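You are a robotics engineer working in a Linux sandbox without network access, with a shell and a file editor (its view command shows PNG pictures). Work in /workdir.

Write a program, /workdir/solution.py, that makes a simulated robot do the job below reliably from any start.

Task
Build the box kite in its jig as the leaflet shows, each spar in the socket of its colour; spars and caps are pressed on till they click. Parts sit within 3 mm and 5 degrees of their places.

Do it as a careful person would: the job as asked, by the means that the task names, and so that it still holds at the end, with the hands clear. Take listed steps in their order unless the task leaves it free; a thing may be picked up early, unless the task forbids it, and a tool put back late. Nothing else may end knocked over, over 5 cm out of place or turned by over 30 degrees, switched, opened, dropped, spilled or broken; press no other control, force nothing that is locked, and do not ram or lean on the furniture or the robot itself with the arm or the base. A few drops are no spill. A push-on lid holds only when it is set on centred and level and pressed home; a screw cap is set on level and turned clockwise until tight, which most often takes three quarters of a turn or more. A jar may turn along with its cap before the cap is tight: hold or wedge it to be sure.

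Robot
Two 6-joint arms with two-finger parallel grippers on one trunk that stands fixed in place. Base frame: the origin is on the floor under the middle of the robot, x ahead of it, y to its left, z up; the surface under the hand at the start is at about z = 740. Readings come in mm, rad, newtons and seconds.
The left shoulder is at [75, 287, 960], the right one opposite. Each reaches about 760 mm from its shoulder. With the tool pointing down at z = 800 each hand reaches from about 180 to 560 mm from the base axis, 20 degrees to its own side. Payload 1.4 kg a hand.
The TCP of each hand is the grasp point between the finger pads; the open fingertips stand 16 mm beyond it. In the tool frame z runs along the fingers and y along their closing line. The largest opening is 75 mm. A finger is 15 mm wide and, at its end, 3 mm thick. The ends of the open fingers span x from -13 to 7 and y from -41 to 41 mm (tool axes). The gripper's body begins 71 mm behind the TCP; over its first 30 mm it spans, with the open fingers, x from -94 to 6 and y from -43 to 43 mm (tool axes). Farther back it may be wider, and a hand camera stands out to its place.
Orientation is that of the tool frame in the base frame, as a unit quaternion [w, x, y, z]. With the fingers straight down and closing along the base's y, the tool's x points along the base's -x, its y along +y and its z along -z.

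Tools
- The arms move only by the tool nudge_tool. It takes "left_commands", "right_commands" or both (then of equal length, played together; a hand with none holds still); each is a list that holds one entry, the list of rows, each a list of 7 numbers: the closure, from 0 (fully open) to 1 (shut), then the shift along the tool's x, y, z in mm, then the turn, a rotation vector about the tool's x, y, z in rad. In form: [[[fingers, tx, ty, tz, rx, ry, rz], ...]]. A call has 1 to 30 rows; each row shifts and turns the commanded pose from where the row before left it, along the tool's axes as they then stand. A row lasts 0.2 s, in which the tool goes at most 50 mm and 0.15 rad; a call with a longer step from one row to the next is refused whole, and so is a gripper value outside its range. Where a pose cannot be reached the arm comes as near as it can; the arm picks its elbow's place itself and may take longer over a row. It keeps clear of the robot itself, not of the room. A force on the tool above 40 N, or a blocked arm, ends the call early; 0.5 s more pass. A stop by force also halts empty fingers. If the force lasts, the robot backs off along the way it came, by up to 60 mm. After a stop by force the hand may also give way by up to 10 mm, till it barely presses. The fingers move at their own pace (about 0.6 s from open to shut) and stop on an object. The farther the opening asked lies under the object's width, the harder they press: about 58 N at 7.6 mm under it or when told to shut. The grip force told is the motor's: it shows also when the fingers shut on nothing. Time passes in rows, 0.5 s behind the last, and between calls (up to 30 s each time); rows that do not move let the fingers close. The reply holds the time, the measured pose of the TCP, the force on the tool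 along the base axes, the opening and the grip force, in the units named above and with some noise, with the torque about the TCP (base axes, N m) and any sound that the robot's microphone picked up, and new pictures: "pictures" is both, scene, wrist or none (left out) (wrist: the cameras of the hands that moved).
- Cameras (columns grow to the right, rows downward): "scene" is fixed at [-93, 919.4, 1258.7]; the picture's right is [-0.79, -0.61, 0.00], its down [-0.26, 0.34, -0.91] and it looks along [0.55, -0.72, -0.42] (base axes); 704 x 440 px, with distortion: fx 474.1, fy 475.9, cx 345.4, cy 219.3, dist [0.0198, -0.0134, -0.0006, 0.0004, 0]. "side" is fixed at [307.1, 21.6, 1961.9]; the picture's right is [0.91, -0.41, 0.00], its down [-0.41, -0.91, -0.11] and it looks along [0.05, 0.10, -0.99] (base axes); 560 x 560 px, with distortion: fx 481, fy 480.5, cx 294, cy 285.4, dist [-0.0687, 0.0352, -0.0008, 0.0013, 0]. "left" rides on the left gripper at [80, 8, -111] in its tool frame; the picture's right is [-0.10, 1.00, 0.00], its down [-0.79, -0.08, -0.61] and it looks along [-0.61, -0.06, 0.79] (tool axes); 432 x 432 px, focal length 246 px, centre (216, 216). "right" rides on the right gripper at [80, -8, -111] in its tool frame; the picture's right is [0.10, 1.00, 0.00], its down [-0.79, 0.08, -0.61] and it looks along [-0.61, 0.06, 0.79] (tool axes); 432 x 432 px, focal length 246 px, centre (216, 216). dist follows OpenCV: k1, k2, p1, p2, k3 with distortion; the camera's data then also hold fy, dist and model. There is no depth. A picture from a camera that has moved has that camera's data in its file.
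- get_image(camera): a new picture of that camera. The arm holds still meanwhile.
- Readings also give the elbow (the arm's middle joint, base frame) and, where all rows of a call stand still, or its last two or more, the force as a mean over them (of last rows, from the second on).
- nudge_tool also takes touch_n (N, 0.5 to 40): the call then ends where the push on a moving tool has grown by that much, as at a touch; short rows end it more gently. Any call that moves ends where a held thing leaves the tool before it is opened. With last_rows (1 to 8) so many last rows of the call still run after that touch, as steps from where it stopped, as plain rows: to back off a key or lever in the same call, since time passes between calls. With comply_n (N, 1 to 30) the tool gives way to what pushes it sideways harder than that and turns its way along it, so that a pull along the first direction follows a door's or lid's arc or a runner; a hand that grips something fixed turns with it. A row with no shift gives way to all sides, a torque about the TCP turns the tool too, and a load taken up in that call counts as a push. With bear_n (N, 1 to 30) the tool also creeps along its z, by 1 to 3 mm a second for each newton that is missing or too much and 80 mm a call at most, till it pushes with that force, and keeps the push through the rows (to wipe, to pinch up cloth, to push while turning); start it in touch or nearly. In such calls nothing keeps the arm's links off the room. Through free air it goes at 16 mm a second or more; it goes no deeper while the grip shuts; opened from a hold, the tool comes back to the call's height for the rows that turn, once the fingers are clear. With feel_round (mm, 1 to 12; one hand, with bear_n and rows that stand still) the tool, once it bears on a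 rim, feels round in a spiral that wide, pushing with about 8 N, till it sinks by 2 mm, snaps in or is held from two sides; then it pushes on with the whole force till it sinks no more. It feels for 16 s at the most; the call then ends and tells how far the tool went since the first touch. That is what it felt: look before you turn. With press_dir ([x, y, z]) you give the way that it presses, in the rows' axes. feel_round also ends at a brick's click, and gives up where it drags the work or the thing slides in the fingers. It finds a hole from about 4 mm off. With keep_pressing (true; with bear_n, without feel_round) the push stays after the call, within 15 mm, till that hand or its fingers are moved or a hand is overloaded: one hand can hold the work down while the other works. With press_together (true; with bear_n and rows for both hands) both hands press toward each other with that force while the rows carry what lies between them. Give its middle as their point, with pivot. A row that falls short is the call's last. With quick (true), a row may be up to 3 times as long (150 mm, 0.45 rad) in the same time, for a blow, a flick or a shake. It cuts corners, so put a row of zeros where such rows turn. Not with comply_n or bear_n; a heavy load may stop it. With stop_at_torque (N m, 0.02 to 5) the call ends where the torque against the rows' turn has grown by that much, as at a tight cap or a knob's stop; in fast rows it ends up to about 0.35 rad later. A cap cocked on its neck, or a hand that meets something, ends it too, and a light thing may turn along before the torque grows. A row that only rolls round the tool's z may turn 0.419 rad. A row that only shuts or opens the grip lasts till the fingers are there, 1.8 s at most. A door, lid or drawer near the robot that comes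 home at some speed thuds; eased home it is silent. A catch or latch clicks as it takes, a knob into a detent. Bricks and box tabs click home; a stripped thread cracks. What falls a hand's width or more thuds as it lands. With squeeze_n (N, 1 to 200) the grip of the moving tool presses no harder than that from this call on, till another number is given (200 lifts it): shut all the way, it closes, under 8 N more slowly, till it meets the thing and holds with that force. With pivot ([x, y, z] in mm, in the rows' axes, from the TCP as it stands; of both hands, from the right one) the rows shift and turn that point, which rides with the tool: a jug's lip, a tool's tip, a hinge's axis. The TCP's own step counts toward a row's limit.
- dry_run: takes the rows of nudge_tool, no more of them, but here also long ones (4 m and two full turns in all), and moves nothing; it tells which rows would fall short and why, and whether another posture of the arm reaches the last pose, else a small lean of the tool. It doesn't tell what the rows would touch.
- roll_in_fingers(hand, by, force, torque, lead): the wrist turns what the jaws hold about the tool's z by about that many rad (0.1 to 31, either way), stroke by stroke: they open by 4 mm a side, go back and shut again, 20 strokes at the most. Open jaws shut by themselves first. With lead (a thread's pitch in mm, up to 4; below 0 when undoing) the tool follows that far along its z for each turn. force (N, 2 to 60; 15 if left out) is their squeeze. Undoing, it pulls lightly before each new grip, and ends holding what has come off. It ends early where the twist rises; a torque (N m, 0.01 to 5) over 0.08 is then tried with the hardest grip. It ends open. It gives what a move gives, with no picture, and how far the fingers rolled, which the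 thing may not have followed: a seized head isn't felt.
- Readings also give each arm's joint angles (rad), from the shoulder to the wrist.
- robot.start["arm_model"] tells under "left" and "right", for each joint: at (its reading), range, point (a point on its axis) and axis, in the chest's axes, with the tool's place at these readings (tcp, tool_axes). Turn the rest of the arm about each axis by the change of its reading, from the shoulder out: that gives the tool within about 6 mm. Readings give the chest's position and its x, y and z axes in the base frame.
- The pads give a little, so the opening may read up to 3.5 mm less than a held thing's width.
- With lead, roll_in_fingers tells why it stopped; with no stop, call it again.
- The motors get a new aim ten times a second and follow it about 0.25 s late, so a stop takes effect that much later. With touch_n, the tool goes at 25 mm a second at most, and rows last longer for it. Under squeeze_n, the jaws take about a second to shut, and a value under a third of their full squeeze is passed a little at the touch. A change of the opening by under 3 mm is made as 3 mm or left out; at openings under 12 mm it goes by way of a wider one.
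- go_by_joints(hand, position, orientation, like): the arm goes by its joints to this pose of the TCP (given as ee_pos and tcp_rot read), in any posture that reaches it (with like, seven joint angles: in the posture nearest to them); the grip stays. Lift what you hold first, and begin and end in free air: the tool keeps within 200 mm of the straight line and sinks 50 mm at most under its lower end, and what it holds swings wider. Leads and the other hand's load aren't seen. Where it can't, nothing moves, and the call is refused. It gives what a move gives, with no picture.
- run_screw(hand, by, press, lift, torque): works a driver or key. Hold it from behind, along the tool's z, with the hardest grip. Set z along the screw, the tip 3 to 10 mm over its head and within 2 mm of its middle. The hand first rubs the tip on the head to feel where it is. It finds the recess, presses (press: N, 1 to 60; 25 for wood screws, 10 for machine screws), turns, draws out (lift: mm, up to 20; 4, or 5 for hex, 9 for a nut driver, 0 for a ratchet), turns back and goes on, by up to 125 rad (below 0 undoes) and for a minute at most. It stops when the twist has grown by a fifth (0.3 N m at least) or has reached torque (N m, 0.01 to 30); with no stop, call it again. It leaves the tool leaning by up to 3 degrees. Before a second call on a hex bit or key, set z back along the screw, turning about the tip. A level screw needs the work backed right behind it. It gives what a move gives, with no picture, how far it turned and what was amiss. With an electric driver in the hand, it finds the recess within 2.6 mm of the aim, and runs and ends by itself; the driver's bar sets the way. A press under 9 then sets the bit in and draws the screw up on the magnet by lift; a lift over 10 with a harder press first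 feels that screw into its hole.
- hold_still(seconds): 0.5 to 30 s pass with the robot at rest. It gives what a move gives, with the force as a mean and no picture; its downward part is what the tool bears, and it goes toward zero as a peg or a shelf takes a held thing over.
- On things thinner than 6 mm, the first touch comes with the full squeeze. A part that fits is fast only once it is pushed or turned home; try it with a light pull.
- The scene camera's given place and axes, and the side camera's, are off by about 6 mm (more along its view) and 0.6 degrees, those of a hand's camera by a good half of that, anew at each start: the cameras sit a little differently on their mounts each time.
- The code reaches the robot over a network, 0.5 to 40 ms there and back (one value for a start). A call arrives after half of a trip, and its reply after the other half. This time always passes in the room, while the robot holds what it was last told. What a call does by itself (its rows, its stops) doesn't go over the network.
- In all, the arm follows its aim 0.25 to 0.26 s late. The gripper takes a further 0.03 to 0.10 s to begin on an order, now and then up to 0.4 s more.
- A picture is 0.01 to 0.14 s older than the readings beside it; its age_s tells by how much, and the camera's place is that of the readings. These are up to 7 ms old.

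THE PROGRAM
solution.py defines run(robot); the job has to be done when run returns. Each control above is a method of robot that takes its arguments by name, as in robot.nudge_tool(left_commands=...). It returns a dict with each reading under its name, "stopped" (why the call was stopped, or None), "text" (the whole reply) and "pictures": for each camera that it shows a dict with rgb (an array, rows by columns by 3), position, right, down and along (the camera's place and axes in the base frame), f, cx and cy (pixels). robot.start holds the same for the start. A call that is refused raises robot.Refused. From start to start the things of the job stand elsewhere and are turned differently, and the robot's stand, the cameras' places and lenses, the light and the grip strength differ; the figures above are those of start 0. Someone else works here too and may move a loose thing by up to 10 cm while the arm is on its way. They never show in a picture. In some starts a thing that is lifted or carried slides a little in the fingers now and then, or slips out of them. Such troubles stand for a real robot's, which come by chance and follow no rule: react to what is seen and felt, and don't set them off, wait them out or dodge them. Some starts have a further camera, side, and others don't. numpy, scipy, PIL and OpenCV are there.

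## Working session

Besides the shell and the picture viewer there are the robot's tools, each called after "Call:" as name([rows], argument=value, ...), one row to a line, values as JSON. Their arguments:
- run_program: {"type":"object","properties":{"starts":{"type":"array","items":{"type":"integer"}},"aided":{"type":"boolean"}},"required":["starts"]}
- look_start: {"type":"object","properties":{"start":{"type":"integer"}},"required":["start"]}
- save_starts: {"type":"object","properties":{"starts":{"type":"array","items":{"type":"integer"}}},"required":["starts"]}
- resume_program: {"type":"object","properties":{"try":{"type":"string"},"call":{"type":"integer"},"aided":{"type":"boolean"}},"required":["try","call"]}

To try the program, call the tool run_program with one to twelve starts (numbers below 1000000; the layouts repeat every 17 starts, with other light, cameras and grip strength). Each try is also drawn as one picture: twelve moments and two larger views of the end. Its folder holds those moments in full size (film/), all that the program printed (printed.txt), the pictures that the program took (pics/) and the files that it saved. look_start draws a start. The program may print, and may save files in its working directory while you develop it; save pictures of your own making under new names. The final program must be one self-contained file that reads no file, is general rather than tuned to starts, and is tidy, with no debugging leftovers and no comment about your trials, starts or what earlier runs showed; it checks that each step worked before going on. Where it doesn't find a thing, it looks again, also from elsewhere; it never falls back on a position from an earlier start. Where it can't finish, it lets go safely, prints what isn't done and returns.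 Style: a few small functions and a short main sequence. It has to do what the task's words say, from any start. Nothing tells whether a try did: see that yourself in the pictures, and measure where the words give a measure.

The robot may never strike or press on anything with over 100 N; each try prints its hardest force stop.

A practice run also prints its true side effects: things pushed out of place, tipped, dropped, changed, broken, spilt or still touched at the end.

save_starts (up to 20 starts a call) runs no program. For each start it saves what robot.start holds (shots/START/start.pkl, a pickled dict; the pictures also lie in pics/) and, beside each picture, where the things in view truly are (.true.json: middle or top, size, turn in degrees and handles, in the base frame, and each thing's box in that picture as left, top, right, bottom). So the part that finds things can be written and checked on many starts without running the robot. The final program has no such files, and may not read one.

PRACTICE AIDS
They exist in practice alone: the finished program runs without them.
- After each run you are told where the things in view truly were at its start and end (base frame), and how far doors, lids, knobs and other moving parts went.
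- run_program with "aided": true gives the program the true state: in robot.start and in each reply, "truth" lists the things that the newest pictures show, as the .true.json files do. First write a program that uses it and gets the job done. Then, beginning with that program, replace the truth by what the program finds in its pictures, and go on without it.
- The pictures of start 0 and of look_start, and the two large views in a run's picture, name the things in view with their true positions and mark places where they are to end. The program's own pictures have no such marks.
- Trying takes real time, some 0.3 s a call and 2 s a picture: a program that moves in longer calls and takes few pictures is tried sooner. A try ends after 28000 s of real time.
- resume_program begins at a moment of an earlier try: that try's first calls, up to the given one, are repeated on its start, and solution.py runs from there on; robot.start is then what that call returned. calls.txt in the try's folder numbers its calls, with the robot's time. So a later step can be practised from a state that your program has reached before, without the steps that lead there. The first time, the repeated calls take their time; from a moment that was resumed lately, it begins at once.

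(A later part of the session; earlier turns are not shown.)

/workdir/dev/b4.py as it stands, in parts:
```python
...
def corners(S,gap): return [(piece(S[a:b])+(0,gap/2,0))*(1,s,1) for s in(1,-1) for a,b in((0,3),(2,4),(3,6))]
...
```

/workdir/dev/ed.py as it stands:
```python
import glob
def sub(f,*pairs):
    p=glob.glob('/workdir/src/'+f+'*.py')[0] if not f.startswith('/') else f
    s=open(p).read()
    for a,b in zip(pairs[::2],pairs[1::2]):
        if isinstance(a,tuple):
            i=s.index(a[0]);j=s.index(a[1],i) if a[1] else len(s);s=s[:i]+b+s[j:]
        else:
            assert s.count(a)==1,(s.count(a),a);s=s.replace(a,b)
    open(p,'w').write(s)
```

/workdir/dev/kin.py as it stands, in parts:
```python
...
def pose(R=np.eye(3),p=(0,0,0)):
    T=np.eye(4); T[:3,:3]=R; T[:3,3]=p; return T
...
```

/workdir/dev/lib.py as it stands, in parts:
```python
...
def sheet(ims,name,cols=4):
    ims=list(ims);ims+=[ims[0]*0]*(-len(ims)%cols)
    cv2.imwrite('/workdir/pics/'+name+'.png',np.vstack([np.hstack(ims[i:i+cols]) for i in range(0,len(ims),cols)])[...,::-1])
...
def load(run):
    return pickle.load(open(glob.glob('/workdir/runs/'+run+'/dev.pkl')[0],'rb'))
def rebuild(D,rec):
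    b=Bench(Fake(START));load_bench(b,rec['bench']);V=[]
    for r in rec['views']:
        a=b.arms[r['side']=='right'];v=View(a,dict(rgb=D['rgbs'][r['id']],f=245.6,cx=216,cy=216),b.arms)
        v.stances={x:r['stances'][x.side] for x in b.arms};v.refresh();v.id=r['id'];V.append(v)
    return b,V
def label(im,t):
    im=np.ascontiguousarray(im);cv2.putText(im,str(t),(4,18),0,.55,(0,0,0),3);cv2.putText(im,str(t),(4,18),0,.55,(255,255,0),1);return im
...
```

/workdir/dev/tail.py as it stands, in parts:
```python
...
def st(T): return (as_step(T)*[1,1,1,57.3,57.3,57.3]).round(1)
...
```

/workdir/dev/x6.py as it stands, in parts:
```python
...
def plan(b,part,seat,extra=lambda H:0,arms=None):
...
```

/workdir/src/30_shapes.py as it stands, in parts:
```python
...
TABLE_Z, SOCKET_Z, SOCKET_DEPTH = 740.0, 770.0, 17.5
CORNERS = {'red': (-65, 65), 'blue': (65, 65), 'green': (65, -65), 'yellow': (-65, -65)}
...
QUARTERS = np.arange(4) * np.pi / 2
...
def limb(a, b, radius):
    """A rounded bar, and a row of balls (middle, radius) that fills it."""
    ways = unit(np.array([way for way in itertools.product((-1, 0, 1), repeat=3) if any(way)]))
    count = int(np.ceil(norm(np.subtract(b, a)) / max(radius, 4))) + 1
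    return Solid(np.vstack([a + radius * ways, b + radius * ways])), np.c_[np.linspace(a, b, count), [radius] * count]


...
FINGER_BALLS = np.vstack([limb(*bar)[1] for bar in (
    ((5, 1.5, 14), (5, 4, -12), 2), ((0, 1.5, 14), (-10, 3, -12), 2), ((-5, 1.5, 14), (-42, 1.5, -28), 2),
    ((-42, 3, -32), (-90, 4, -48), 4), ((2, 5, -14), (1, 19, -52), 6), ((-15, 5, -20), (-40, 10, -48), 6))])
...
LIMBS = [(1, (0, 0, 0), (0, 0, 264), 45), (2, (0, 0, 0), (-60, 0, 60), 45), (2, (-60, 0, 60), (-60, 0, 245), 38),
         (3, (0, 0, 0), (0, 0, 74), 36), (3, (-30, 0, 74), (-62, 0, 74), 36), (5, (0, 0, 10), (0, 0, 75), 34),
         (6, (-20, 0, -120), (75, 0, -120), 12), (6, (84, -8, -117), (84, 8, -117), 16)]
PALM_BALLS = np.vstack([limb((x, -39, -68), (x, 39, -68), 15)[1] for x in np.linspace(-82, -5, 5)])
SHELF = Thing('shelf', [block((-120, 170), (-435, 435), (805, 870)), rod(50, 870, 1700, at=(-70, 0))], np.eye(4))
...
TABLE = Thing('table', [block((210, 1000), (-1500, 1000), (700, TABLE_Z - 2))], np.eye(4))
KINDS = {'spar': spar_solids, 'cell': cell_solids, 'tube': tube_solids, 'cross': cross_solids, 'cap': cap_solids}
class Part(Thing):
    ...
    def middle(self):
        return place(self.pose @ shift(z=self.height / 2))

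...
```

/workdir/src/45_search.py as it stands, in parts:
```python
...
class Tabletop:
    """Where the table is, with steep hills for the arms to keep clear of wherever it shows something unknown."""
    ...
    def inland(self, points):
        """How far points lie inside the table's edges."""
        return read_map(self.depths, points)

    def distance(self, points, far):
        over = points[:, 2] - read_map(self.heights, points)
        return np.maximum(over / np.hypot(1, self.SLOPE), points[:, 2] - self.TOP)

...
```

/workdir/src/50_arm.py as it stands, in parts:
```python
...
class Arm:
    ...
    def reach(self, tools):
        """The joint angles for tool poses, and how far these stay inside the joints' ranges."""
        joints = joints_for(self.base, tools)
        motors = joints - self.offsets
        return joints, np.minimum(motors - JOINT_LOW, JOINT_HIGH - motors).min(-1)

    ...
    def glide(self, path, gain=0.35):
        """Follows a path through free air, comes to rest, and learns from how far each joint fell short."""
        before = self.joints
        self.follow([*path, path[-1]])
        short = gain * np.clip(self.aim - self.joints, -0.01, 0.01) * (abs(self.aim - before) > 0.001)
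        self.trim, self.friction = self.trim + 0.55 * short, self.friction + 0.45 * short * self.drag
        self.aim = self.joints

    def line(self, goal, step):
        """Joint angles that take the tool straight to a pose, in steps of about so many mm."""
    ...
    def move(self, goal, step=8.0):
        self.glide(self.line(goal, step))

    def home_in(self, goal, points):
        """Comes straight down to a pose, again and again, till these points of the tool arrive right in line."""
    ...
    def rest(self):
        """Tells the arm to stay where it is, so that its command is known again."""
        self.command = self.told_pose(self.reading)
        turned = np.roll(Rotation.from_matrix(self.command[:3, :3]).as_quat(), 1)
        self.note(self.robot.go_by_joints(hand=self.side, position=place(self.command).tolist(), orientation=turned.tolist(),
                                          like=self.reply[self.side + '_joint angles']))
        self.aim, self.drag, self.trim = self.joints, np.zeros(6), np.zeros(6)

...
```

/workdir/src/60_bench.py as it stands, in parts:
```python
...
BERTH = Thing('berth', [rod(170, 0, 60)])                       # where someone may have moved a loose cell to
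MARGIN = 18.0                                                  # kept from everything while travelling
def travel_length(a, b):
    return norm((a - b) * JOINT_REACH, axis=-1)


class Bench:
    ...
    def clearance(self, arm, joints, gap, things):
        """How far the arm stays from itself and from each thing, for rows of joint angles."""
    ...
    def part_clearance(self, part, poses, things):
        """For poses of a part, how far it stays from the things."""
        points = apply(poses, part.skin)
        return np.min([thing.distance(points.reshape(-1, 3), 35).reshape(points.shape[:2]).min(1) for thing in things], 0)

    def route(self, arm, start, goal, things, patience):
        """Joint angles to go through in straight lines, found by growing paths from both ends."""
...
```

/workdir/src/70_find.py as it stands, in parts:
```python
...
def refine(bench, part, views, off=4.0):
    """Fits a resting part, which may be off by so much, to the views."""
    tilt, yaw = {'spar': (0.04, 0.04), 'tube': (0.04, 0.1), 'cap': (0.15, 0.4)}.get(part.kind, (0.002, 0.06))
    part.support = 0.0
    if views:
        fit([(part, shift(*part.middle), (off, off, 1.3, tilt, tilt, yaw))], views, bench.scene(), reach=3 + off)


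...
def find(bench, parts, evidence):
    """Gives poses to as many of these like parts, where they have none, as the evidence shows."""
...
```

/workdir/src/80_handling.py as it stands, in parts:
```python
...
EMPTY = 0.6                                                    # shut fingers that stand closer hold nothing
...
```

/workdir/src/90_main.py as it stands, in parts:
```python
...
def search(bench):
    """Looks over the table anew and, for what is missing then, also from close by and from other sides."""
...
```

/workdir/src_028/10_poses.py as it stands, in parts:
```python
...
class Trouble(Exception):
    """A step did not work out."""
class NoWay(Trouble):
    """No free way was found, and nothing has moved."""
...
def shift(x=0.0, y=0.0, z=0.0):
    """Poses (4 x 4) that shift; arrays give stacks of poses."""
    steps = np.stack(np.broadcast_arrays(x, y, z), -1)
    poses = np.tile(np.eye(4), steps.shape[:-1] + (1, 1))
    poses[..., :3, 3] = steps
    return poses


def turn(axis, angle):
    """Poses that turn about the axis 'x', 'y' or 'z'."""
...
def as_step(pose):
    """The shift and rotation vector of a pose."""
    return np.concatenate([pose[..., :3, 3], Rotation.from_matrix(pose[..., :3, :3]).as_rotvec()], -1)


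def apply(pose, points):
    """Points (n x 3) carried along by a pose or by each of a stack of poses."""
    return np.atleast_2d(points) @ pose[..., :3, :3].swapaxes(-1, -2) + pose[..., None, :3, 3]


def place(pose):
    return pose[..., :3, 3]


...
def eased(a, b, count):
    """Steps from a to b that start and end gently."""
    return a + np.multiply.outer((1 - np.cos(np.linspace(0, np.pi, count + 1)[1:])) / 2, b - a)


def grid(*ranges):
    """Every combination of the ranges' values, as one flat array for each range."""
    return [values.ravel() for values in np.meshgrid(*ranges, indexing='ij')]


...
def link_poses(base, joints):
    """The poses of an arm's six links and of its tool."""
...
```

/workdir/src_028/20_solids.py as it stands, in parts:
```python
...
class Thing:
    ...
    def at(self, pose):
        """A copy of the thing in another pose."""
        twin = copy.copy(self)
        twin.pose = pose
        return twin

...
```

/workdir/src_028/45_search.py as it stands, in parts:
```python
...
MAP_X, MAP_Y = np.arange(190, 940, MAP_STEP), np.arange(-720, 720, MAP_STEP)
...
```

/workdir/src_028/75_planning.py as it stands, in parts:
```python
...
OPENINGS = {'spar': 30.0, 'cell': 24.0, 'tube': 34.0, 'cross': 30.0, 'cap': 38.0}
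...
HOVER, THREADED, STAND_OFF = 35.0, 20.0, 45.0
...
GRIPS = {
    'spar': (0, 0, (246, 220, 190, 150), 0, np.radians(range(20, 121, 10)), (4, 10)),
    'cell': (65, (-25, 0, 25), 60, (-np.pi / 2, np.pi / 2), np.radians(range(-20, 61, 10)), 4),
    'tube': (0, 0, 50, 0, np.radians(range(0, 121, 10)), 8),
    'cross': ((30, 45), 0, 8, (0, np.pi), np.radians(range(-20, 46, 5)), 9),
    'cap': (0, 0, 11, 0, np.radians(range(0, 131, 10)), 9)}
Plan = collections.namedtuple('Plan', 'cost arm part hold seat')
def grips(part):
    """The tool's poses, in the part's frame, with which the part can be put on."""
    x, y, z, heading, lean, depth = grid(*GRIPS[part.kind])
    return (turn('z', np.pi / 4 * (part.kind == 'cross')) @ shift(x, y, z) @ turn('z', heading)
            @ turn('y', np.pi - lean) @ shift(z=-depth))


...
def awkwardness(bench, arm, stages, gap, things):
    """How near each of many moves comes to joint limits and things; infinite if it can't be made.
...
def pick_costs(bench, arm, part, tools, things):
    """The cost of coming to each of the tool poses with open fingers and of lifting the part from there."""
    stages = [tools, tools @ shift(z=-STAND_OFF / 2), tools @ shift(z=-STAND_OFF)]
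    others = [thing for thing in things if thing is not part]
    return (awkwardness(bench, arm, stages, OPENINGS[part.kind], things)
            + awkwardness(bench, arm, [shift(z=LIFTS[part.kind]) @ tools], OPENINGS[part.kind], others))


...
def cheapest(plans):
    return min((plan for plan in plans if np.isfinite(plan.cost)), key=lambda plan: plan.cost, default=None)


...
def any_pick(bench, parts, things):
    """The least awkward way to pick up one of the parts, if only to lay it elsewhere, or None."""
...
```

```bash
cd /workdir; grep -A14 '^cap right -1.4 ' runs/029_start11/log.txt | cut -c1-230; echo; grep -A16 '^cap right -1.67' runs/029_start9/log.txt | cut -c1-230; cat dev/vc.py; grep -h ' at \[' runs/029_start*/log.txt | python3 -c "
import sys,re,numpy as np
A=np.array([re.search(r'at \[([^\]]*)\]',l).group(1).split() for l in sys.stdin],float)
print(len(A));print(np.percentile(A,[0,5,25,50,75,95,100],axis=0).round(1))"
```

```text
cap right -1.4 [ 454. -215.  755.] [-65.   65.  227.5] [-9.  2. 11.] 90.0
  relook [-1.   2.2  1. ] [ 1.9  5.7 -0.7] 0.77 68 [-0.8  2.3  1.1] 0.67 34
  at [ 0.9  2.5  2.2 -0.4  0.1  0. ] gap 13.9 [ 0.   1.2  0.7 -0.4  0.  -0.1] lifted 13.9
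  sight 3 grip [ 1.6 -1.  -1.   0.   1.1 -0.3] 0.57 38 kite [-0.4 -0.9 -0.1 -0.1  0.2  0.2] 0.56 1720 rel [-1.7 -0.4 17.7  0.1  1.2 -0.3] true ([405.0, 129.0, 1035.0], 179, -168.0)
0.4   in [0.3 1.6 1.2]
  push 4 False [ 0.4  2.  11.9] [-0.3, -1.1, 6.8] 13.9
  sight 3 grip [-0.3 -0.5  1.1  0.   1.4 -0.3] 0.57 45 kite [-0.2 -0.5 -0.1 -0.1  0.1  0.1] 0.57 1545 rel [ 0.4 -0.4 14.7 -0.4  1.9 -0. ] true ([406.0, 130.0, 1032.0], 180, -168.0)
0.0   in [0.7 1.1 1.4]
  push 4 False [ 0.6  1.9 12.1] [0.0, 0.0, 7.1] 13.9
  sight 3 grip [-0.8  0.6  0.6 -0.   1.3  0.2] 0.57 46 kite [ 0.3  0.6 -0.  -0.1  0.1  0. ] 0.54 1477 rel [-1.  -0.6 17.  -0.1  1.6  0.2] true ([405.0, 130.0, 1034.0], 178, -168.0)
0.3   in [0.3 0.8 1.8]
  push 4 False [-0.2  1.4 12.5] [-0.5, 0.3, 7.6] 13.9
  sight 3 grip [ 0.3 -0.1 -1.1 -0.   0.9 -0.1] 0.53 45 kite [ 0.6  0.2 -0.1 -0.   0.1 -0.3] 0.55 1517 rel [-1.2 -1.3 14.8  0.1  0.8  0.1] true ([405.0, 130.0, 1032.0], 177, -168.0)
0.7   in [0.4 0.9 1.3]
  push 4 False [-0.3  1.6 12.4] [-1.1, -1.4, 5.4] 13.9

cap right -1.67 [ 562. -181.  746.] [-65.  -65.  227.5] [-3.  1. 19.] 20.0
  relook [ 1.3 -0.4  0.5] [2.8 8.1 3.7] 0.59 37 [ 1.3 -0.5  0.4] 0.49 16
  at [ 0.7  0.6  2.  -0.   0.   0.2] gap 20.4 [ 0.8  0.6  2.  -0.   0.   0.2] lifted 20.4
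  sight 3 grip [ 0.6  1.8 -5.6 -0.5 -0.8  0.1] 0.47 47 kite [ 0.2 -0.7  0.1 -0.   0.   0.5] 0.63 1827 rel [-1.9  2.  26.6 -0.1 -1.5 -0.6] true ([354.0, -53.0, 1043.0], 91, 41.0)
1.3 1.4 0.4   in [ 0.1 -1.  -0.1]
  push 4 False [-0.2 -1.  11.4] [-1.8, -0.3, 5.0] 20.4
  sight 3 grip [-1.8  1.  -0.3 -0.1 -3.   0. ] 0.31 43 kite [-0.4 -0.5 -0.2 -0.1  0.   0.4] 0.62 1861 rel [ 2.8  0.1 15.6 -0.8 -2.4 -0.2] true ([356.0, -52.0, 1031.0], 91, 41.0)
  sight 3 grip [-2.4  0.8  0.2 -0.1 -0.9  0. ] 0.22 44 kite [-0.5 -0.9  0.   0.   0.   0.3] 0.6 1382 rel [ 2.2  1.  16.7 -0.1 -0.5 -0.3] true ([355.0, -52.0, 1032.0], 91, 41.0)
  sight 3 grip [-4.   0.6  1.2 -0.2 -0.2  0. ] 0.32 52 kite [-0.4 -0.5 -0.2 -0.1  0.2  0.3] 0.63 1426 rel [ 4.9 -0.6 20.9 -0.1 -1.1 -0.4] true ([356.0, -51.0, 1037.0], 91, 41.0)
trouble: the cap does not go on
trouble: there is no place to lay the cap
trouble: there is no place to lay the cap
trouble: there is no place to lay the cap
Traceback (most recent call last):
  File "solution.py", line 1525, in run
    try: _run(Spy(robot))
         ~~~~^^^^^^^^^^^^
# vc.py crop run:call[:who] ... : sheet of the last fit at these calls
from lib import *
w=int(sys.argv[1]);ims=[]
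for a in sys.argv[2:]:
    run,call,*who=a.split(':');D=load(run)
    f=[f for f in D['fits'] if f['bench']['call']==int(call) and (not who or f['who']==who[0])][0 if who else -1];b,V=rebuild(D,f)
    def get(k): return b.parts[k] if isinstance(k,int) else next(t for t in [b.jig,TABLE,SHELF,*b.parts,*b.furniture.values()] if t.name==k)
    T=[get(d[0]).at(o[0]) for d,o in zip(f['doubts'],f['out']) if d[0]!='kite'];sc=[t for t in b.scene() if t.name not in [x.name for x in T]]+T
    for v in V[:3]: ims.append(label(draw(v,T,scene=sc,size=400,crop=None if w==432 else (apply(T[0].pose,(0,0,min(30,T[0].high[2]/2)))[0],w)),'%s %s %.2f'%(a[4:],v.arm.side,f['out'][0][1])))
sheet(ims[:12],'c1',min(4,len(ims)))
143
[[-5.6 -2.9 -2.6 -1.  -0.9 -0.7]
 [-3.1 -2.1 -1.2 -0.4 -0.5 -0.3]
 [-1.3 -0.9 -0.2 -0.2 -0.2 -0.1]
 [ 0.  -0.1  0.5  0.   0.   0. ]
 [ 0.9  0.7  1.3  0.1  0.2  0.2]
 [ 2.7  2.5  2.4  0.4  0.5  0.4]
 [ 8.5  7.6  4.9  0.6  1.2  1. ]]
```

```bash
cd /workdir/dev; python3 - <<'E'
from lib import *
for run,mid in (('029_start11',(454,-215)),('029_start9',(562,-181))):
    D=load(run)
    for f in D['fits']:
        if f['who']=='approach' and norm(place(f['out'][0][0])[:2]-mid)<20: print(run,f['bench']['call'])
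    print([(t['centre'],t['tilt'],t['yaw']) for t in D['truth0'] if 'end cap' in t['name']])
E
```

```text
029_start11 686
[([460.0, -219.0, 756.0], 87, 104.0), ([482.0, -351.0, 748.0], 88, -175.0), ([323.0, 31.0, 748.0], 90, 166.0), ([312.0, -92.0, 748.0], 87, 160.0)]
029_start9 857
[([577.0, -112.0, 749.0], 123, 157.0), ([592.0, -368.0, 749.0], 123, -154.0), ([406.0, -265.0, 748.0], 87, -25.0), ([318.0, -343.0, 748.0], 87, -161.0)]
```

```bash
cd /workdir/dev; python3 vc.py 70 029_start11:686 029_start9:857; grep -n -B12 '^cap right -1.67' ../runs/029_start9/log.txt | cut -c1-200 | head -0; grep -n -A7 -E 'clear|relocate' ../runs/029_start9/log.txt | cut -c1-200 | head -50
```

```text
15:  clear [ 589. -366.  748.] 2.9 2.6
16:  clear [ 574. -111.  749.] 0.9 2.2
17:  clear [ 315. -341.  748.] 0.7 0.7
18:  clear [ 403. -263.  748.] 1.2 0.9
19-green spar right -4.12 [ 499. -187.  876.] [ 65.  -65.  -17.5] [ -5.   0. 229.] 30.0
20-  relook [ 0.8 -0.2 -0.7] [-0.   0.4 -0.4] 0.81 296 [ 1.1 -0.2 -1. ] 0.82 210
21-  at [-1.4  1.5  0.1 -0.2 -0.5 -0. ] gap 4.4 [ 0.   1.  -0.4 -0.1 -0.2 -0.1] lifted 4.4
22-  sight 3 grip [ 1.1  0.2 -2.9  0.1 -0.7  0.3] 0.85 354 kite [ 0.6  0.1  0.6 -0.1 -0.1 -0. ] 0.81 1018 rel [-3.   2.4 16.5  0.3  0.1 -0.2] true ([482.0, -49.0, 914.0], 0, -80.0)
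23-2.1 0.8   in [ -0.1  -0.5 -16.4]
24-  [119] heard: snap
25-  push 18 True [-3.4 -1.8 -3.9] [4.5, 1.7, 18.2] 4.4
--
134:relocate cap right 0.97 [ 402. -263.  748.]
135-  relook [ 0.6  0.1 -0.4] [-0.6  0.8  1.4] 0.8 68 [ 0.5  0.3 -0.5] 0.83 32
136-  at [-2.2  1.3  2.2 -0.2  0.2 -0. ] gap 14.4 [-0.6  0.7  2.5 -0.2  0.4 -0.1] lifted 14.4
137-  better 122 0.57 0.37
138-  find cap 1 [(0.76, [400, -249, 748])]
139-  inspect 3 [ 400.3 -249.1  748.2] [ 90. -88.] ([403.0, -251.0, 748.0], 87, 92.0)
140-MARK cap 13 call 672 wall 1952 cpu 140
141-cap right -1.98 [ 400. -249.  748.] [ 65.   65.  227.5] [-9.  0. 13.] 80.0
--
150:relocate cap right 1.95 [ 596. -363.  748.]
151-  relook [0.8 0.  0.6] [ 1.6 -3.9 -1.9] 0.86 70 [ 0.9 -0.1  0.7] 0.86 36
152-  at [ 0.4 -0.1  0.4 -0.1  0.  -0.2] gap 20.4 [ 0.5 -0.   0.4 -0.   0.   0.1] lifted 20.4
153-  better 108 0.67 0.36
154-  find cap 1 [(0.62, [358, -341, 749])]
155-  inspect 3 [ 358.2 -340.7  748.5] [ 94. -29.] ([361.0, -343.0, 748.0], 90, 62.0)
156-MARK cap 15 call 739 wall 2201 cpu 148
157-cap right -0.4 [ 358. -341.  749.] [-65.   65.  227.5] [-9.  0. 11.] 90.0
--
166:relocate cap right 2.19 [ 582. -112.  748.]
167-  relook [-0.5  0.3 -0.1] [10.   1.7  2.6] 0.67 70 [-0.5  0.5  0.1] 0.67 34
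168-  at [ 7.8  7.6  4.9 -1.   1.2  0.3] gap 0.0 [ 8.6  8.3  4.8 -1.2  1.4  0.1] lifted 0.0
169-trouble: the cap is not in the hand
170-  find cap 1 [(0.68, [561, -183, 748])]
171:relocate cap right 1.93 [ 561. -183.  748.]
172-  relook [ 0.1 -1.7 -0.1] [-1.7 -6.7 -1.7] 0.58 68 trouble: the cap lies otherwise than it seemed
173-cap right -1.89 [ 562. -181.  746.] [-65.  -65.  227.5] [-3.  0. 19.] 20.0
174-  relook [ 0.9 -0.3 -0.5] [0.6 3.  2.6] 0.39 41 trouble: the cap lies otherwise than it seemed
175:relocate cap right 2.03 [ 562. -184.  747.]
176-  relook [-0.8 -0.4  0.7] [-2.8 -2.8  0.9] 0.64 68 trouble: the cap lies otherwise than it seemed
177-cap right -1.67 [ 562. -181.  746.] [-65.  -65.  227.5] [-3.  1. 19.] 20.0
178-  relook [ 1.3 -0.4  0.5] [2.8 8.1 3.7] 0.59 37 [ 1.3 -0.5  0.4] 0.49 16
179-  at [ 0.7  0.6  2.  -0.   0.   0.2] gap 20.4 [ 0.8  0.6  2.  -0.   0.   0.2] lifted 20.4
180-  sight 3 grip [ 0.6  1.8 -5.6 -0.5 -0.8  0.1] 0.47 47 kite [ 0.2 -0.7  0.1 -0.   0.   0.5] 0.63 1827 rel [-1.9  2.  26.6 -0.1 -1.5 -0.6] true ([354.0, -53.0, 1043.0], 91, 41.0)
181-1.3 1.4 0.4   in [ 0.1 -1.  -0.1]
182-  push 4 False [-0.2 -1.  11.4] [-1.8, -0.3, 5.0] 20.4
```

View /workdir/pics/c1.png

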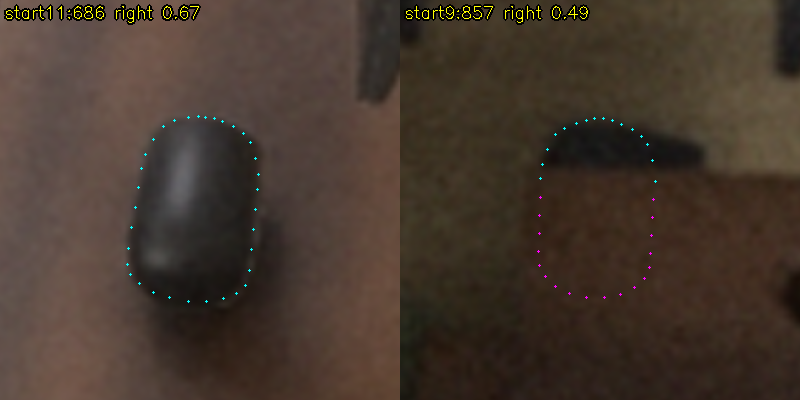

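```bash
cd /workdir; cp -r src src_030; cd dev; cat > /tmp/e1.py <<'E'
from ed import sub
sub('10','import collections\n','import collections\nimport contextlib\n',
 '"""No free way was found, and nothing has moved."""','"""An arm cannot get to where it should."""')
sub('20','''        corners = np.vstack([solid.corners for solid in solids])
        self.low, self.high = corners.min(0), corners.max(0)''','''        self.corners = np.vstack([solid.corners for solid in solids])
        self.low, self.high = self.corners.min(0), self.corners.max(0)''')
sub('30',"QUARTERS = np.arange(4) * np.pi / 2\n","FRAMES = ('cell', 'cross')                                     # the kinds that go over all four spars\nQUARTERS = np.arange(4) * np.pi / 2\n",
 '''

class Part(Thing):''','''

def finger_balls(gap):
    return np.vstack([(FINGER_BALLS + (0, gap / 2, 0, 0)) * (1, sign, 1, 1) for sign in (1, -1)])


class Part(Thing):''',
 "self.seat, self.clicked, self.last_seen, self.searches = None, False, None, 0","self.seat, self.clicked, self.last_seen, self.searches, self.failed_picks = None, False, None, 0, []")
sub('50','''        fingers = [(6, (FINGER_BALLS + (0, gap / 2, 0, 0)) * (1, sign, 1, 1)) for sign in (1, -1)]
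        links, groups = link_poses(self.base, joints), fingers + self.limb_balls
''','''        links, groups = link_poses(self.base, joints), [(6, finger_balls(gap))] + self.limb_balls
''',
 ('    def home_in','    def fingers'),'''    def home_in(self, goal, way, points, within):
        """Comes to a pose along a direction, again and again, till these points of the tool arrive right in line."""
        for _ in range(6):
            self.move(shift(*np.multiply(way, -12)) @ goal, 3)
            self.glide(self.line(goal, 1.5), gain=0.5)
            off = norm(np.cross(apply(self.tool, points) - apply(goal, points), way), axis=1).max()
            print('%.1f' % off, end=' ')  # dev
            if not within < off < 7.5:
                break

''',
 ("            if self.reply['stopped'] or",None),'''            if self.reply['stopped'] or 'out of reach' in self.reply['text']:
                trouble = Trouble if self.reply['stopped'] else NoWay
                self.rest()
                raise trouble('the %s arm was stopped' % self.side)
            if self.load and self.gap < EMPTY:
                raise Trouble('the %s is no longer in the hand' % self.load.name)
''',
 'OPEN = 75.0\n','OPEN = 75.0\nEMPTY = 0.5                                                    # shut fingers that stand closer hold nothing\n')
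E
python3 /tmp/e1.py 2>&1 || PYTHONPATH=. python3 /tmp/e1.py; tail -22 ../src/50_arm.py
```

```text
Traceback (most recent call last):
  File "/tmp/e1.py", line 1, in <module>
    from ed import sub
ModuleNotFoundError: No module named 'ed'
        self.note(self.robot.go_by_joints(hand=self.side, position=place(self.command).tolist(), orientation=turned.tolist(),
                                          like=self.reply[self.side + '_joint angles']))
        self.aim, self.drag, self.trim = self.joints, np.zeros(6), np.zeros(6)

    def send(self, tools, **options):
        """Sends commanded tool poses as rows."""
        rows = []
        for tool in tools:
            step = as_step(inv(self.command) @ tool)
            count = int(max(norm(step[:3]) / 48, norm(step[3:]) / 0.14)) + 1
            for between in [self.command @ from_step(step * (k + 1) / count) for k in range(count)]:
                rows.append([float(1 - self.opening / OPEN), *as_step(inv(self.command) @ between).tolist()])
                self.command = between
        for first in range(0, len(rows), 30):
            self.note(self.robot.nudge_tool(**{self.side + '_commands': [rows[first:first + 30]]}, **options))
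            self.clicked |= 'snap' in self.reply['text'] or 'click' in self.reply['text']
            if self.reply['stopped'] or 'out of reach' in self.reply['text']:
                trouble = Trouble if self.reply['stopped'] else NoWay
                self.rest()
                raise trouble('the %s arm was stopped' % self.side)
            if self.load and self.gap < EMPTY:
                raise Trouble('the %s is no longer in the hand' % self.load.name)
```

```bash
cd /workdir/dev; cat > e2.py <<'E'
from ed import sub
sub('60','def route(self, arm, start, goal, things, patience):','def route(self, arm, start, goal, things, margin, patience):',
 'np.minimum(needed, MARGIN)','np.minimum(needed, margin)',
 ('        """Takes an arm to these','    def park'),'''        """Takes an arm to these joint angles, round everything; more widely if the robot balks at the way."""
        other = self.other(arm)
        things = self.scene([arm.load]) + other.body(other.joints, other.gap)
        for margin in (MARGIN, MARGIN + 8, MARGIN + 15):
            stops = self.route(arm, arm.joints, goal, things, margin, patience)
            with contextlib.suppress(NoWay):
                for a, b in zip(stops, stops[1:]):
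                    arm.glide(eased(a, b, int(travel_length(a, b) / 30) + 3))
                return
        raise NoWay('the %s arm cannot go there' % arm.side)

''')
sub('70',"if part.kind in ('cell', 'cross'):","if part.kind in FRAMES:","(scout.kind in ('cell', 'cross'))","(scout.kind in FRAMES)",
 ('def orient_cap','def find('),'''def best_fit(part, guesses, improve):
    """Gives the part the best of the poses that `improve` makes of the guesses; the first guess is favoured."""
    tries = []
    for part.pose in guesses:
        improve()
        tries.append((part.support + 0.03 * (not tries), part.support, part.pose))
    _, part.support, part.pose = max(tries, key=lambda each: each[0])


def locate(bench, part, views, off=4.0):
    """Fits a resting part whose pose is roughly known.  A cap may lie or stand any way round."""
    refine(bench, part, views, off)
    if part.kind == 'cap':
        turns = turn('z', np.radians([0, 60, 120, 180, 240, 300, 0, 0])) @ turn('y', [1.8] * 6 + [0, np.pi])
        guesses = [part.pose, *shift(*part.middle) @ turns @ shift(z=-part.height / 2)]
        best_fit(part, guesses, lambda: refine(bench, part, views, 3.0))


''',"(orient_cap if scout.kind == 'cap' else refine)(bench, scout, views)","locate(bench, scout, views)")
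sub('75',"LIFTS = {'spar': 62.0, 'cell': 30.0, 'tube': 30.0,","WIDTHS = {'spar': 7.4, 'cell': 1.2, 'tube': 13.6, 'cross': 10.0, 'cap': 15.1}\nLIFTS = {'spar': 64.0, 'cell': 30.0, 'tube': 42.0,",
 "HOVER, THREADED, STAND_OFF = 35.0, 20.0, 45.0\n","HOVER, THREADED, STAND_OFF = 35.0, 20.0, 45.0\nTIGHT = 100.0                                                  # the cost of a move that may be finished but not planned\n",
 ('    return (turn(\'z\', np.pi / 4 *','def run_in'),'''    holds = (turn('z', np.pi / 4 * (part.kind == 'cross')) @ shift(x, y, z) @ turn('z', heading)
             @ turn('y', np.pi - lean) @ shift(z=-depth))
    balls, body = finger_balls(WIDTHS[part.kind]), part.at(np.eye(4))
    return holds[[(body.distance(apply(hold, balls[:, :3]), 10) - balls[:, 3]).min() > -2 for hold in holds]]


def symmetries(part):
    """The turns that leave a part as it is."""
    return turn('z', QUARTERS if part.kind in FRAMES else np.radians(range(0, 360, 10)))


''',
 ('    costs[room.min(0) < 0.02] = np.inf','def pick_costs'),'''    costs += np.select([room.min(0) < -0.01, room.min(0) < 0.03], [np.inf, TIGHT])
    for stage in joints:
        left = np.isfinite(costs)
        if left.any():
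            gaps = bench.clearance(arm, stage[left], gap, things)
            costs[left] += ((np.clip(1 - gaps / 15, 0, 1)**2).sum(0)
                            + np.select([gaps.min(0) < -3, gaps.min(0) < -0.5], [np.inf, TIGHT]))
    return costs


''',
 '''    return (awkwardness(bench, arm, stages, OPENINGS[part.kind], things)
''','''    failures = sum(np.exp(-norm((tools - failed) * (2, 2, 2, 0.03), axis=(-2, -1))**2) for failed in part.failed_picks)
    return (awkwardness(bench, arm, stages, OPENINGS[part.kind], things) + failures
''',
 'if np.isfinite(plan.cost))','if plan.cost < TIGHT / 2)',
 'np.flatnonzero(np.isfinite(picks.min(0)))','np.flatnonzero(picks.min(0) < TIGHT)',
 "if part.kind not in ('cell', 'cross'):","if part.kind not in FRAMES:",
 ('def better_place',None),'''def release_pose(part, grip):
    """The pose, over the origin, in which a held part is best let go so as to lie on the table."""
    tilts = turn('y', np.radians([0] if part.kind in FRAMES else range(50, 131, 10)))
    poses = np.concatenate(tilts[:, None] @ symmetries(part)) @ shift(z=-part.height / 2)
    hand = np.vstack([finger_balls(OPENINGS[part.kind]), (0, 0, 0, 6) + np.vstack([PALM_BALLS, limb(*LIMBS[-1][1:])[1]])])
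    tools = poses @ inv(grip)
    heights = -np.minimum(apply(poses, part.corners)[..., 2].min(1), (apply(tools, hand[:, :3])[..., 2] - hand[:, 3]).min(1))
    best = (heights / 10 + tools[:, 2, 2] - 0.5 * poses[:, 2, 2]).argmin()
    return shift(z=TABLE_Z + 0.5 + heights[best]) @ poses[best]


def better_place(bench, arm, things):
    """A pose on the table for the held part, from which it can be taken from above and stood up."""
    part, (x, y, yaw) = arm.load, bench.random.uniform((230, -450, 0), (620, 560, 2 * np.pi), (6000, 3)).T
    spots, rest = shift(x, y) @ turn('z', yaw), release_pose(part, arm.grip)
    spots = spots[bench.furniture['tabletop'].inland(apply(spots @ rest, part.corners)).min(1) > (15 if part.kind in FRAMES else 40)]
    costs = pick_costs(bench, arm, part, spots @ rest @ inv(arm.grip), things)
    spots, costs = spots[costs < TIGHT][:800], costs[costs < TIGHT][:800]
    room = bench.part_clearance(part, spots @ rest, [thing for thing in things if thing is not TABLE])
    if not (room > 15).any():
        raise NoWay('there is no place to lay the %s' % part.name)
    tools = spots @ shift(z=TABLE_Z + 20) @ turn('y', np.pi - 0.8 * min(rest[2, 2], 0))
    again = [pick_costs(bench, each, part, tools @ turn('z', roll), things) + 3 * abs(roll) + (each.side == 'left')
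             for each in bench.arms for roll in (0, -1.2, 1.2)]
    costs += np.minimum(np.min(again, 0), 10) + np.interp(room, (15, 16, 40), (TIGHT, 3, 0))
    print('  better', len(spots), costs.min().round(2), np.min(again, 0)[costs.argmin()].round(2), st(spots[costs.argmin()]), st(rest))  # dev
    return spots[costs.argmin()] @ rest


def rake_plan(bench, part):
    """How a loose cell can be set over a part that lies out of reach, to draw it nearer; or None.

    The plan's seat is the cell's first and last pose on the table.
    """
    def remoteness(points):
        return np.min([norm((points - place(arm.base))[..., :2], axis=-1) for arm in bench.arms], 0)

    plans, slack = [], 50 - part.height / 2
    inside, drags = (bench.random.uniform(-1, 1, (8000, 2)) * most for most in (slack, 200))
    starts = shift(*part.middle[:2], TABLE_Z) @ turn('z', bench.random.uniform(0, 2 * np.pi, 8000)) @ shift(*-inside.T)
    strokes = np.array([starts @ shift(*(share * drags).T) for share in np.linspace(0, 1, 5)])
    ends = remoteness(place(strokes[-1] @ shift(*np.clip(inside - drags, -55, 55).T)))
    useful = (ends < remoteness(part.middle) - 25) & (slack > 0)
    strokes, worth = strokes[:, useful], (np.maximum(ends, 580) / 15 + norm(drags, axis=1) / 150)[useful]
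    for arm, cell in itertools.product(bench.arms, bench.loose('cell')):
        things, holds = bench.scene([cell, part]), symmetries(cell)[:, None] @ grips(cell)
        picks = pick_costs(bench, arm, cell, cell.pose @ holds, bench.scene())
        room = np.min([bench.part_clearance(cell, poses, [t for t in things if t is not TABLE]) for poses in strokes], 0)
        clear = strokes[:, room > 12]
        for k in np.flatnonzero(picks.min(0) < TIGHT) if clear.size else []:
            stages = np.array([shift(z=HOVER) @ clear[0], *clear, shift(z=HOVER) @ clear[-1]]) @ holds[0, k]
            costs = picks[:, k].min() + worth[room > 12] + awkwardness(bench, arm, stages, 0, things)
            stroke = clear[[0, -1], costs.argmin()] @ inv(symmetries(cell)[picks[:, k].argmin()])
            plans.append(Plan(costs.min(), arm, cell, holds[picks[:, k].argmin(), k], stroke))
    return cheapest(plans)
''')
sub('60','''    def scene(self''','''    def loose(self, name=''):
        """The parts so named that are known to lie about."""
        return [part for part in self.parts if name in part.name and part.pose is not None and part.seat is None]

    def scene(self''',
 '''            berths = [BERTH.at(part.pose) for part in self.parts
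                      if part.kind == 'cell' and part.pose is not None and part.pose[2, 3] < SOCKET_Z - 10]
''','''            berths = [BERTH.at(cell.pose) for cell in self.loose('cell') if cell.pose[2, 3] < SOCKET_Z]
''')
sub('70','[part for part in bench.parts if part.seat is None and part.pose is not None]:','bench.loose():',
 "[part for part in bench.parts if part.kind == kind and part.seat is None], views)","bench.loose(kind), views)",
 "if part.pose is not None and part.pose[2, 2] > 0.9]","if part.pose[2, 2] > 0.9]")
E
python3 e2.py; cat > r1.py <<'E'
from lib import *
for run in sys.argv[1:]:
    D=load(run);b,V=rebuild(D,D['marks']['cal2']);b.furniture['tabletop']=Tabletop(V[:20],b.scene([TABLE]))
    for cap in b.loose('cap'):
        t=time.time();p=any_pick(b,[cap],b.scene())
        print(run,cap.middle.round(),p and round(p.cost,2),round(time.time()-t,1))
        if not p:
            t=time.time();p=rake_plan(b,cap)
            if p:
                loc=apply(inv(p.seat[1]),cap.middle)[0];end=apply(p.seat[1],np.clip(loc,-55,55))[0]
                print('   rake',round(p.cost,1),p.arm.side,p.part.name,st(p.hold) if 0 else place(p.hold).round(),np.degrees(np.arccos(-p.hold[2,2])).round(),as_step(p.seat).round(1)[:,[0,1,5]].tolist(),end.round(),[round(norm((end-place(a.base))[:2])) for a in b.arms],round(time.time()-t,1))
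            else: print('   none',round(time.time()-t,1))
print({k:len(grips(Part(k,'red'))) for k in KINDS})
E
python3 r1.py 029_start4 029_start7 029_start13 029_start10
```

```text
029_start4 [ 274. -178.  750.] 0.84 0.7
029_start4 [760. -45. 749.] None 0.0
   none 11.4
029_start4 [ 659. -204.  750.] 4.3 0.3
029_start4 [337.  14. 749.] 0.64 0.6
029_start7 [730. -15. 749.] None 0.2
   none 11.8
029_start7 [ 348. -248.  749.] 0.55 0.7
029_start7 [338.  40. 749.] 0.59 0.7
029_start7 [388.  79. 749.] 0.63 0.7
029_start13 [ 714. -130.  748.] None 0.2
   rake 44.1 right red cell [-65.  -3.  62.] 60.0 [[729.6, -173.5, -0.3], [697.0, -240.5, -0.3]] [ 699. -184.  748.] [793, 632] 8.8
029_start13 [324. -40. 750.] 0.62 0.7
029_start13 [599. -59. 750.] 4.13 0.4
029_start13 [ 289. -271.  749.] 1.5 0.7
029_start10 [ 406. -168.  755.] 1.27 0.5
029_start10 [ 723. -277.  751.] 3.23 0.1
029_start10 [ 349. -190.  750.] 0.45 0.7
029_start10 [379.   2. 749.] 0.64 0.7
{'spar': 88, 'cell': 50, 'tube': 13, 'cross': 54, 'cap': 14}
```

```bash
cd /workdir/dev; cat > r2.py <<'E'
from lib import *
g0=grips
def sleeve(part):
    z,lean,depth=grid((62,),np.radians(range(40,91,10)),(11,))
    return shift(65,65,z)@turn('z',-3*np.pi/4)@turn('y',np.pi-lean)@shift(z=-depth)
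for run in sys.argv[1:]:
    D=load(run);b,V=rebuild(D,D['marks']['cal2']);b.furniture['tabletop']=Tabletop(V[:20],b.scene([TABLE]))
    print(run,'jig',place(b.jig.pose).round())
    for cap in b.loose('cap'):
        grips=g0
        p=any_pick(b,[cap],b.scene())
        if not p or p.cost>3:
          for mode in ('wall','sleeve'):
            GRIPS['cell']=(65,(-45,-35,-20,20,35,45),68,(-np.pi/2,np.pi/2),np.radians(range(30,81,10)),6)
            grips=g0 if mode=='wall' else sleeve
            t=time.time();p=rake_plan(b,cap)
            if p:
                loc=apply(inv(p.seat[1]),cap.middle)[0];end=apply(p.seat[1],np.clip(loc,-55,55))[0]
                print('  ',cap.middle.round(),mode,round(p.cost,1),p.arm.side,p.part.name,place(p.hold).round(),np.degrees(np.arccos(-p.hold[2,2])).round(),as_step(p.seat).round(1)[:,[0,1,5]].tolist(),end.round(),[round(norm((end-place(a.base))[:2])) for a in b.arms],p.arm.reach(p.seat[0]@p.hold)[0],round(time.time()-t,1))
            else: print('  ',cap.middle.round(),mode,'none',round(time.time()-t,1))
E
python3 r2.py 029_start4 029_start7 029_start13 029_start10
```

```text
029_start4 jig [469.  68. 770.]
   [760. -45. 749.] wall none 11.7
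   [760. -45. 749.] sleeve none 11.9
   [ 659. -204.  750.] wall none 15.8
   [ 659. -204.  750.] sleeve none 19.1
029_start7 jig [518. 113. 770.]
   [730. -15. 749.] wall none 21.9
   [730. -15. 749.] sleeve none 18.8
029_start13 jig [468.  66. 770.]
   [ 714. -130.  748.] wall 42.1 right red cell [ 29. -65.  70.] 70.0 [[705.4, -142.4, 0.8], [654.1, -306.0, 0.8]] [ 656. -228.  748.] [787, 582] [ 0.06  1.42  0.65 -0.04  0.66  0.28] 16.2
   [ 714. -130.  748.] sleeve 41.3 right red cell [ 15. -65.  71.] 60.0 [[691.0, -158.9, 0.7], [663.2, -285.6, 0.7]] [ 673. -208.  748.] [787, 602] [0.04 1.22 0.9  0.07 0.53 0.34] 16.9
   [599. -59. 750.] wall none 26.7
   [599. -59. 750.] sleeve none 23.7
029_start10 jig [520.  67. 770.]
   [ 723. -277.  751.] wall none 9.1
   [ 723. -277.  751.] sleeve none 9.0
```

```bash
cd /workdir/dev; cat > r3.py <<'E'
from lib import *
def topmap(b,extra=(),S=.6):
    H=np.clip((b.furniture['tabletop'].heights-TABLE_Z)*3,0,120);im=np.dstack([230-H]*3);im[b.furniture['tabletop'].depths<0]*=.6
    im=cv2.resize(np.uint8(im),None,fx=3*S,fy=3*S)
    px=lambda P:np.int32(((P[:,:2]-(MAP_X[0],MAP_Y[0]))*S)[:,::-1])
    for t,c in [(t,(0,0,160)) for t in b.scene([TABLE,SHELF,b.furniture['tabletop']])]+[(t,(200,0,0)) for t in extra]:
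        for s in t.solids: cv2.polylines(im,[cv2.convexHull(px(apply(t.pose,s.corners)))],True,c,1)
    return im[::-1,::-1][:,50:-100].copy()
if __name__=='__main__':
  ims=[]
  for run in sys.argv[1:]:
    D=load(run);b,V=rebuild(D,D['marks']['cal2']);b.furniture['tabletop']=Tabletop(V[:20],b.scene([TABLE]));ims.append(label(topmap(b),run))
  sheet(ims,'c1',2)
E
python3 r3.py 029_start4 029_start7 029_start13 029_start10
```

```text
(no output)
```

View /workdir/pics/c1.png

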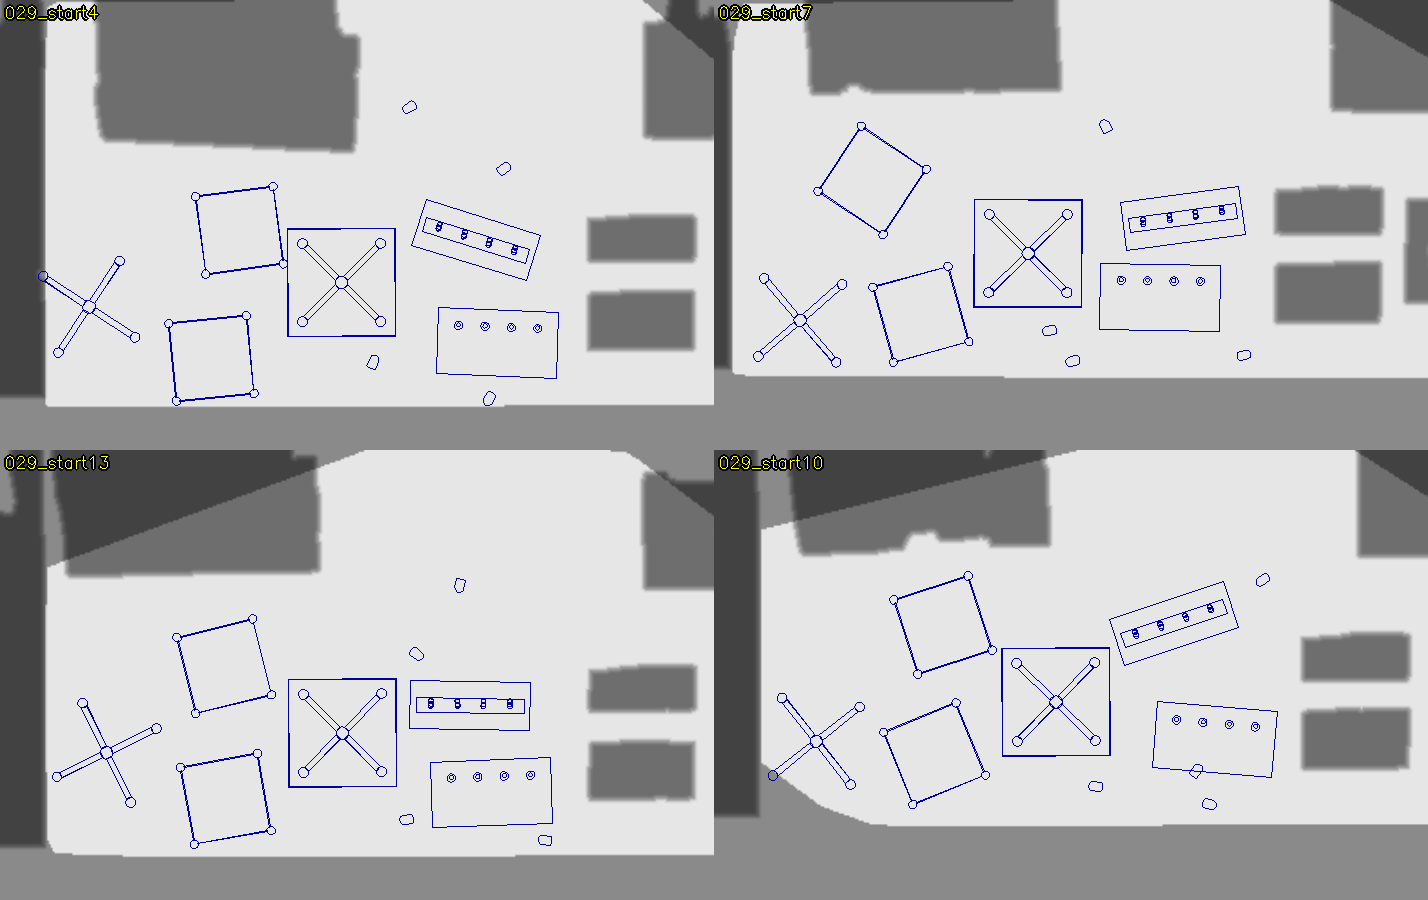

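```bash
cd /workdir/dev; sed -i 's/for most in (slack, 200))/for most in (slack, 280))/' ../src/75_planning.py; cat > r2.py <<'E'
from r3 import *
import lib
g0=grips;ims=[]
for run in sys.argv[1:]:
    D=load(run);b,V=rebuild(D,D['marks']['cal2']);b.furniture['tabletop']=Tabletop(V[:20],b.scene([TABLE]))
    for p in b.parts[:4]: p.seat=shift(*CORNERS[p.colour],-17.5);p.pose=b.jig.pose@p.seat
    cap=max(b.loose('cap'),key=lambda c:c.middle[0])
    p=any_pick(b,[cap],b.scene());print(run,p and p.cost)
    for mode in ('normal','wide','wide-nocaps'):
            GRIPS['cell']=(65,(-45,-35,-20,20,35,45),68,(-np.pi/2,np.pi/2),np.radians(range(30,81,10)),6) if mode!='normal' else (65, (-25, 0, 25), 60, (-np.pi / 2, np.pi / 2), np.radians(range(-20, 61, 10)), 4)
            if 'nocaps' in mode:
                for c in b.loose('cap'):
                    if c is not cap: c.pose=None
            t=time.time();p=rake_plan(b,cap)
            if p:
                loc=apply(inv(p.seat[1]),cap.middle)[0];end=apply(p.seat[1],np.clip(loc,-55,55))[0]
                print('  ',cap.middle.round(),mode,round(p.cost,1),p.arm.side,p.part.name,place(p.hold).round(),np.degrees(np.arccos(-p.hold[2,2])).round(),as_step(p.seat).round(1)[:,[0,1,5]].tolist(),end.round(),[round(norm((end-place(a.base))[:2])) for a in b.arms],p.arm.reach(p.seat[0]@p.hold)[0],round(time.time()-t,1))
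            else: print('  ',cap.middle.round(),mode,'none',round(time.time()-t,1))
            for cell in b.loose('cell'):
                holds=symmetries(cell)[:,None]@grips(cell);k=pick_costs(b,b.arms[1],cell,cell.pose@holds,b.scene()).min(0)<TIGHT
                if 'nocaps' not in mode: print('      right picks',cell.name,[(int(h[1,3]*np.sign(h[1,2])),int(round(np.degrees(np.arccos(-h[2,2]))*np.sign(h[1,2])))) for h in holds[0][k]])
E
python3 r2.py 029_start4 029_start7 029_start13 029_start10
```

```text
029_start4 None
   [760. -45. 749.] normal none 25.4
      right picks red cell [(21, -50), (21, -60), (-2, -40), (-3, -50), (-3, -60), (-27, -40), (-28, -50), (-28, -60), (21, 50)]
      right picks yellow cell []
   [760. -45. 749.] wide none 25.1
      right picks red cell [(40, -50), (39, -60), (30, -50), (29, -60), (29, -70), (15, -50), (14, -60), (14, -70), (-23, -40), (-24, -50), (-25, -60), (-25, -70), (-38, -30), (-38, -40), (-39, -50), (-40, -60), (30, 50), (29, 60), (29, 70), (-48, -30), (-48, -40), (-49, -50), (39, 60)]
      right picks yellow cell []
   [760. -45. 749.] wide-nocaps 49.8 right red cell [-65.  14.  70.] 70.0 [[761.2, -84.6, -0.7], [739.7, -314.5, -0.7]] [ 731. -237.  749.] [853, 682] [0.27 1.54 0.43 0.04 0.59 0.24] 23.3
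029_start7 None
   [730. -15. 749.] normal none 27.5
      right picks red cell [(-28, 50), (-28, 60), (-3, 60)]
      right picks yellow cell []
   [730. -15. 749.] wide none 25.3
      right picks red cell [(-49, 50), (-39, 50), (-40, 60), (-24, 50), (-25, 60), (-25, 70), (-25, -70), (14, 70)]
      right picks yellow cell []
   [730. -15. 749.] wide-nocaps none 20.1
029_start13 3.941011751718378
   [ 714. -130.  748.] normal 40.9 right red cell [-65. -28.  63.] 40.0 [[717.7, -168.1, -0.6], [639.5, -280.7, -0.6]] [ 648. -219.  748.] [776, 576] [0.17 1.08 0.98 0.55 0.47 0.64] 11.3
      right picks red cell [(22, -40), (21, -50), (21, -60), (-27, 30), (-1, -30), (-2, -40), (-3, -50), (-3, -60), (-1, 30), (-2, 40), (-3, 50), (-27, -30), (-27, -40), (-28, -50), (-28, -60), (22, 40), (21, 50), (21, 60)]
      right picks yellow cell []
   [ 714. -130.  748.] wide 40.8 right red cell [ 15. -65.  71.] 60.0 [[690.3, -156.8, 0.7], [657.2, -275.8, 0.7]] [ 665. -198.  748.] [775, 595] [0.04 1.24 0.86 0.1  0.55 0.36] 16.0
      right picks red cell [(41, -40), (40, -50), (39, -60), (-48, 30), (31, -40), (30, -50), (29, -60), (29, -70), (-38, 30), (16, -40), (15, -50), (14, -60), (14, -70), (-23, 30), (-23, -30), (-23, -40), (-24, -50), (-25, -60), (-25, -70), (16, 40), (15, 50), (14, 60), (14, 70), (-38, -30), (-38, -40), (-39, -50), (-40, -60), (31, 40), (30, 50), (29, 60), (29, 70), (-48, -30), (-48, -40), (-49, -50), (41, 40), (40, 50), (39, 60)]
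      right picks yellow cell []
   [ 714. -130.  748.] wide-nocaps 40.4 right red cell [-65. -39.  73.] 40.0 [[731.7, -135.7, -0.7], [655.6, -294.2, -0.7]] [ 651. -217.  748.] [776, 579] [0.23 1.11 0.91 0.53 0.38 0.49] 16.4
029_start10 3.23165823455658
   [ 723. -277.  751.] normal none 13.4
      right picks red cell [(-27, 40), (-28, 50), (-28, 60), (-3, 50), (-3, 60), (21, 50), (21, 60)]
      right picks yellow cell []
   [ 723. -277.  751.] wide none 8.2
      right picks red cell [(-48, 40), (-49, 50), (-38, 40), (-39, 50), (-40, 60), (-23, 40), (-24, 50), (-25, 60), (-25, 70), (-25, -70), (15, 50), (14, 60), (14, 70), (29, 60), (29, 70), (39, 60)]
      right picks yellow cell []
   [ 723. -277.  751.] wide-nocaps none 7.2
```

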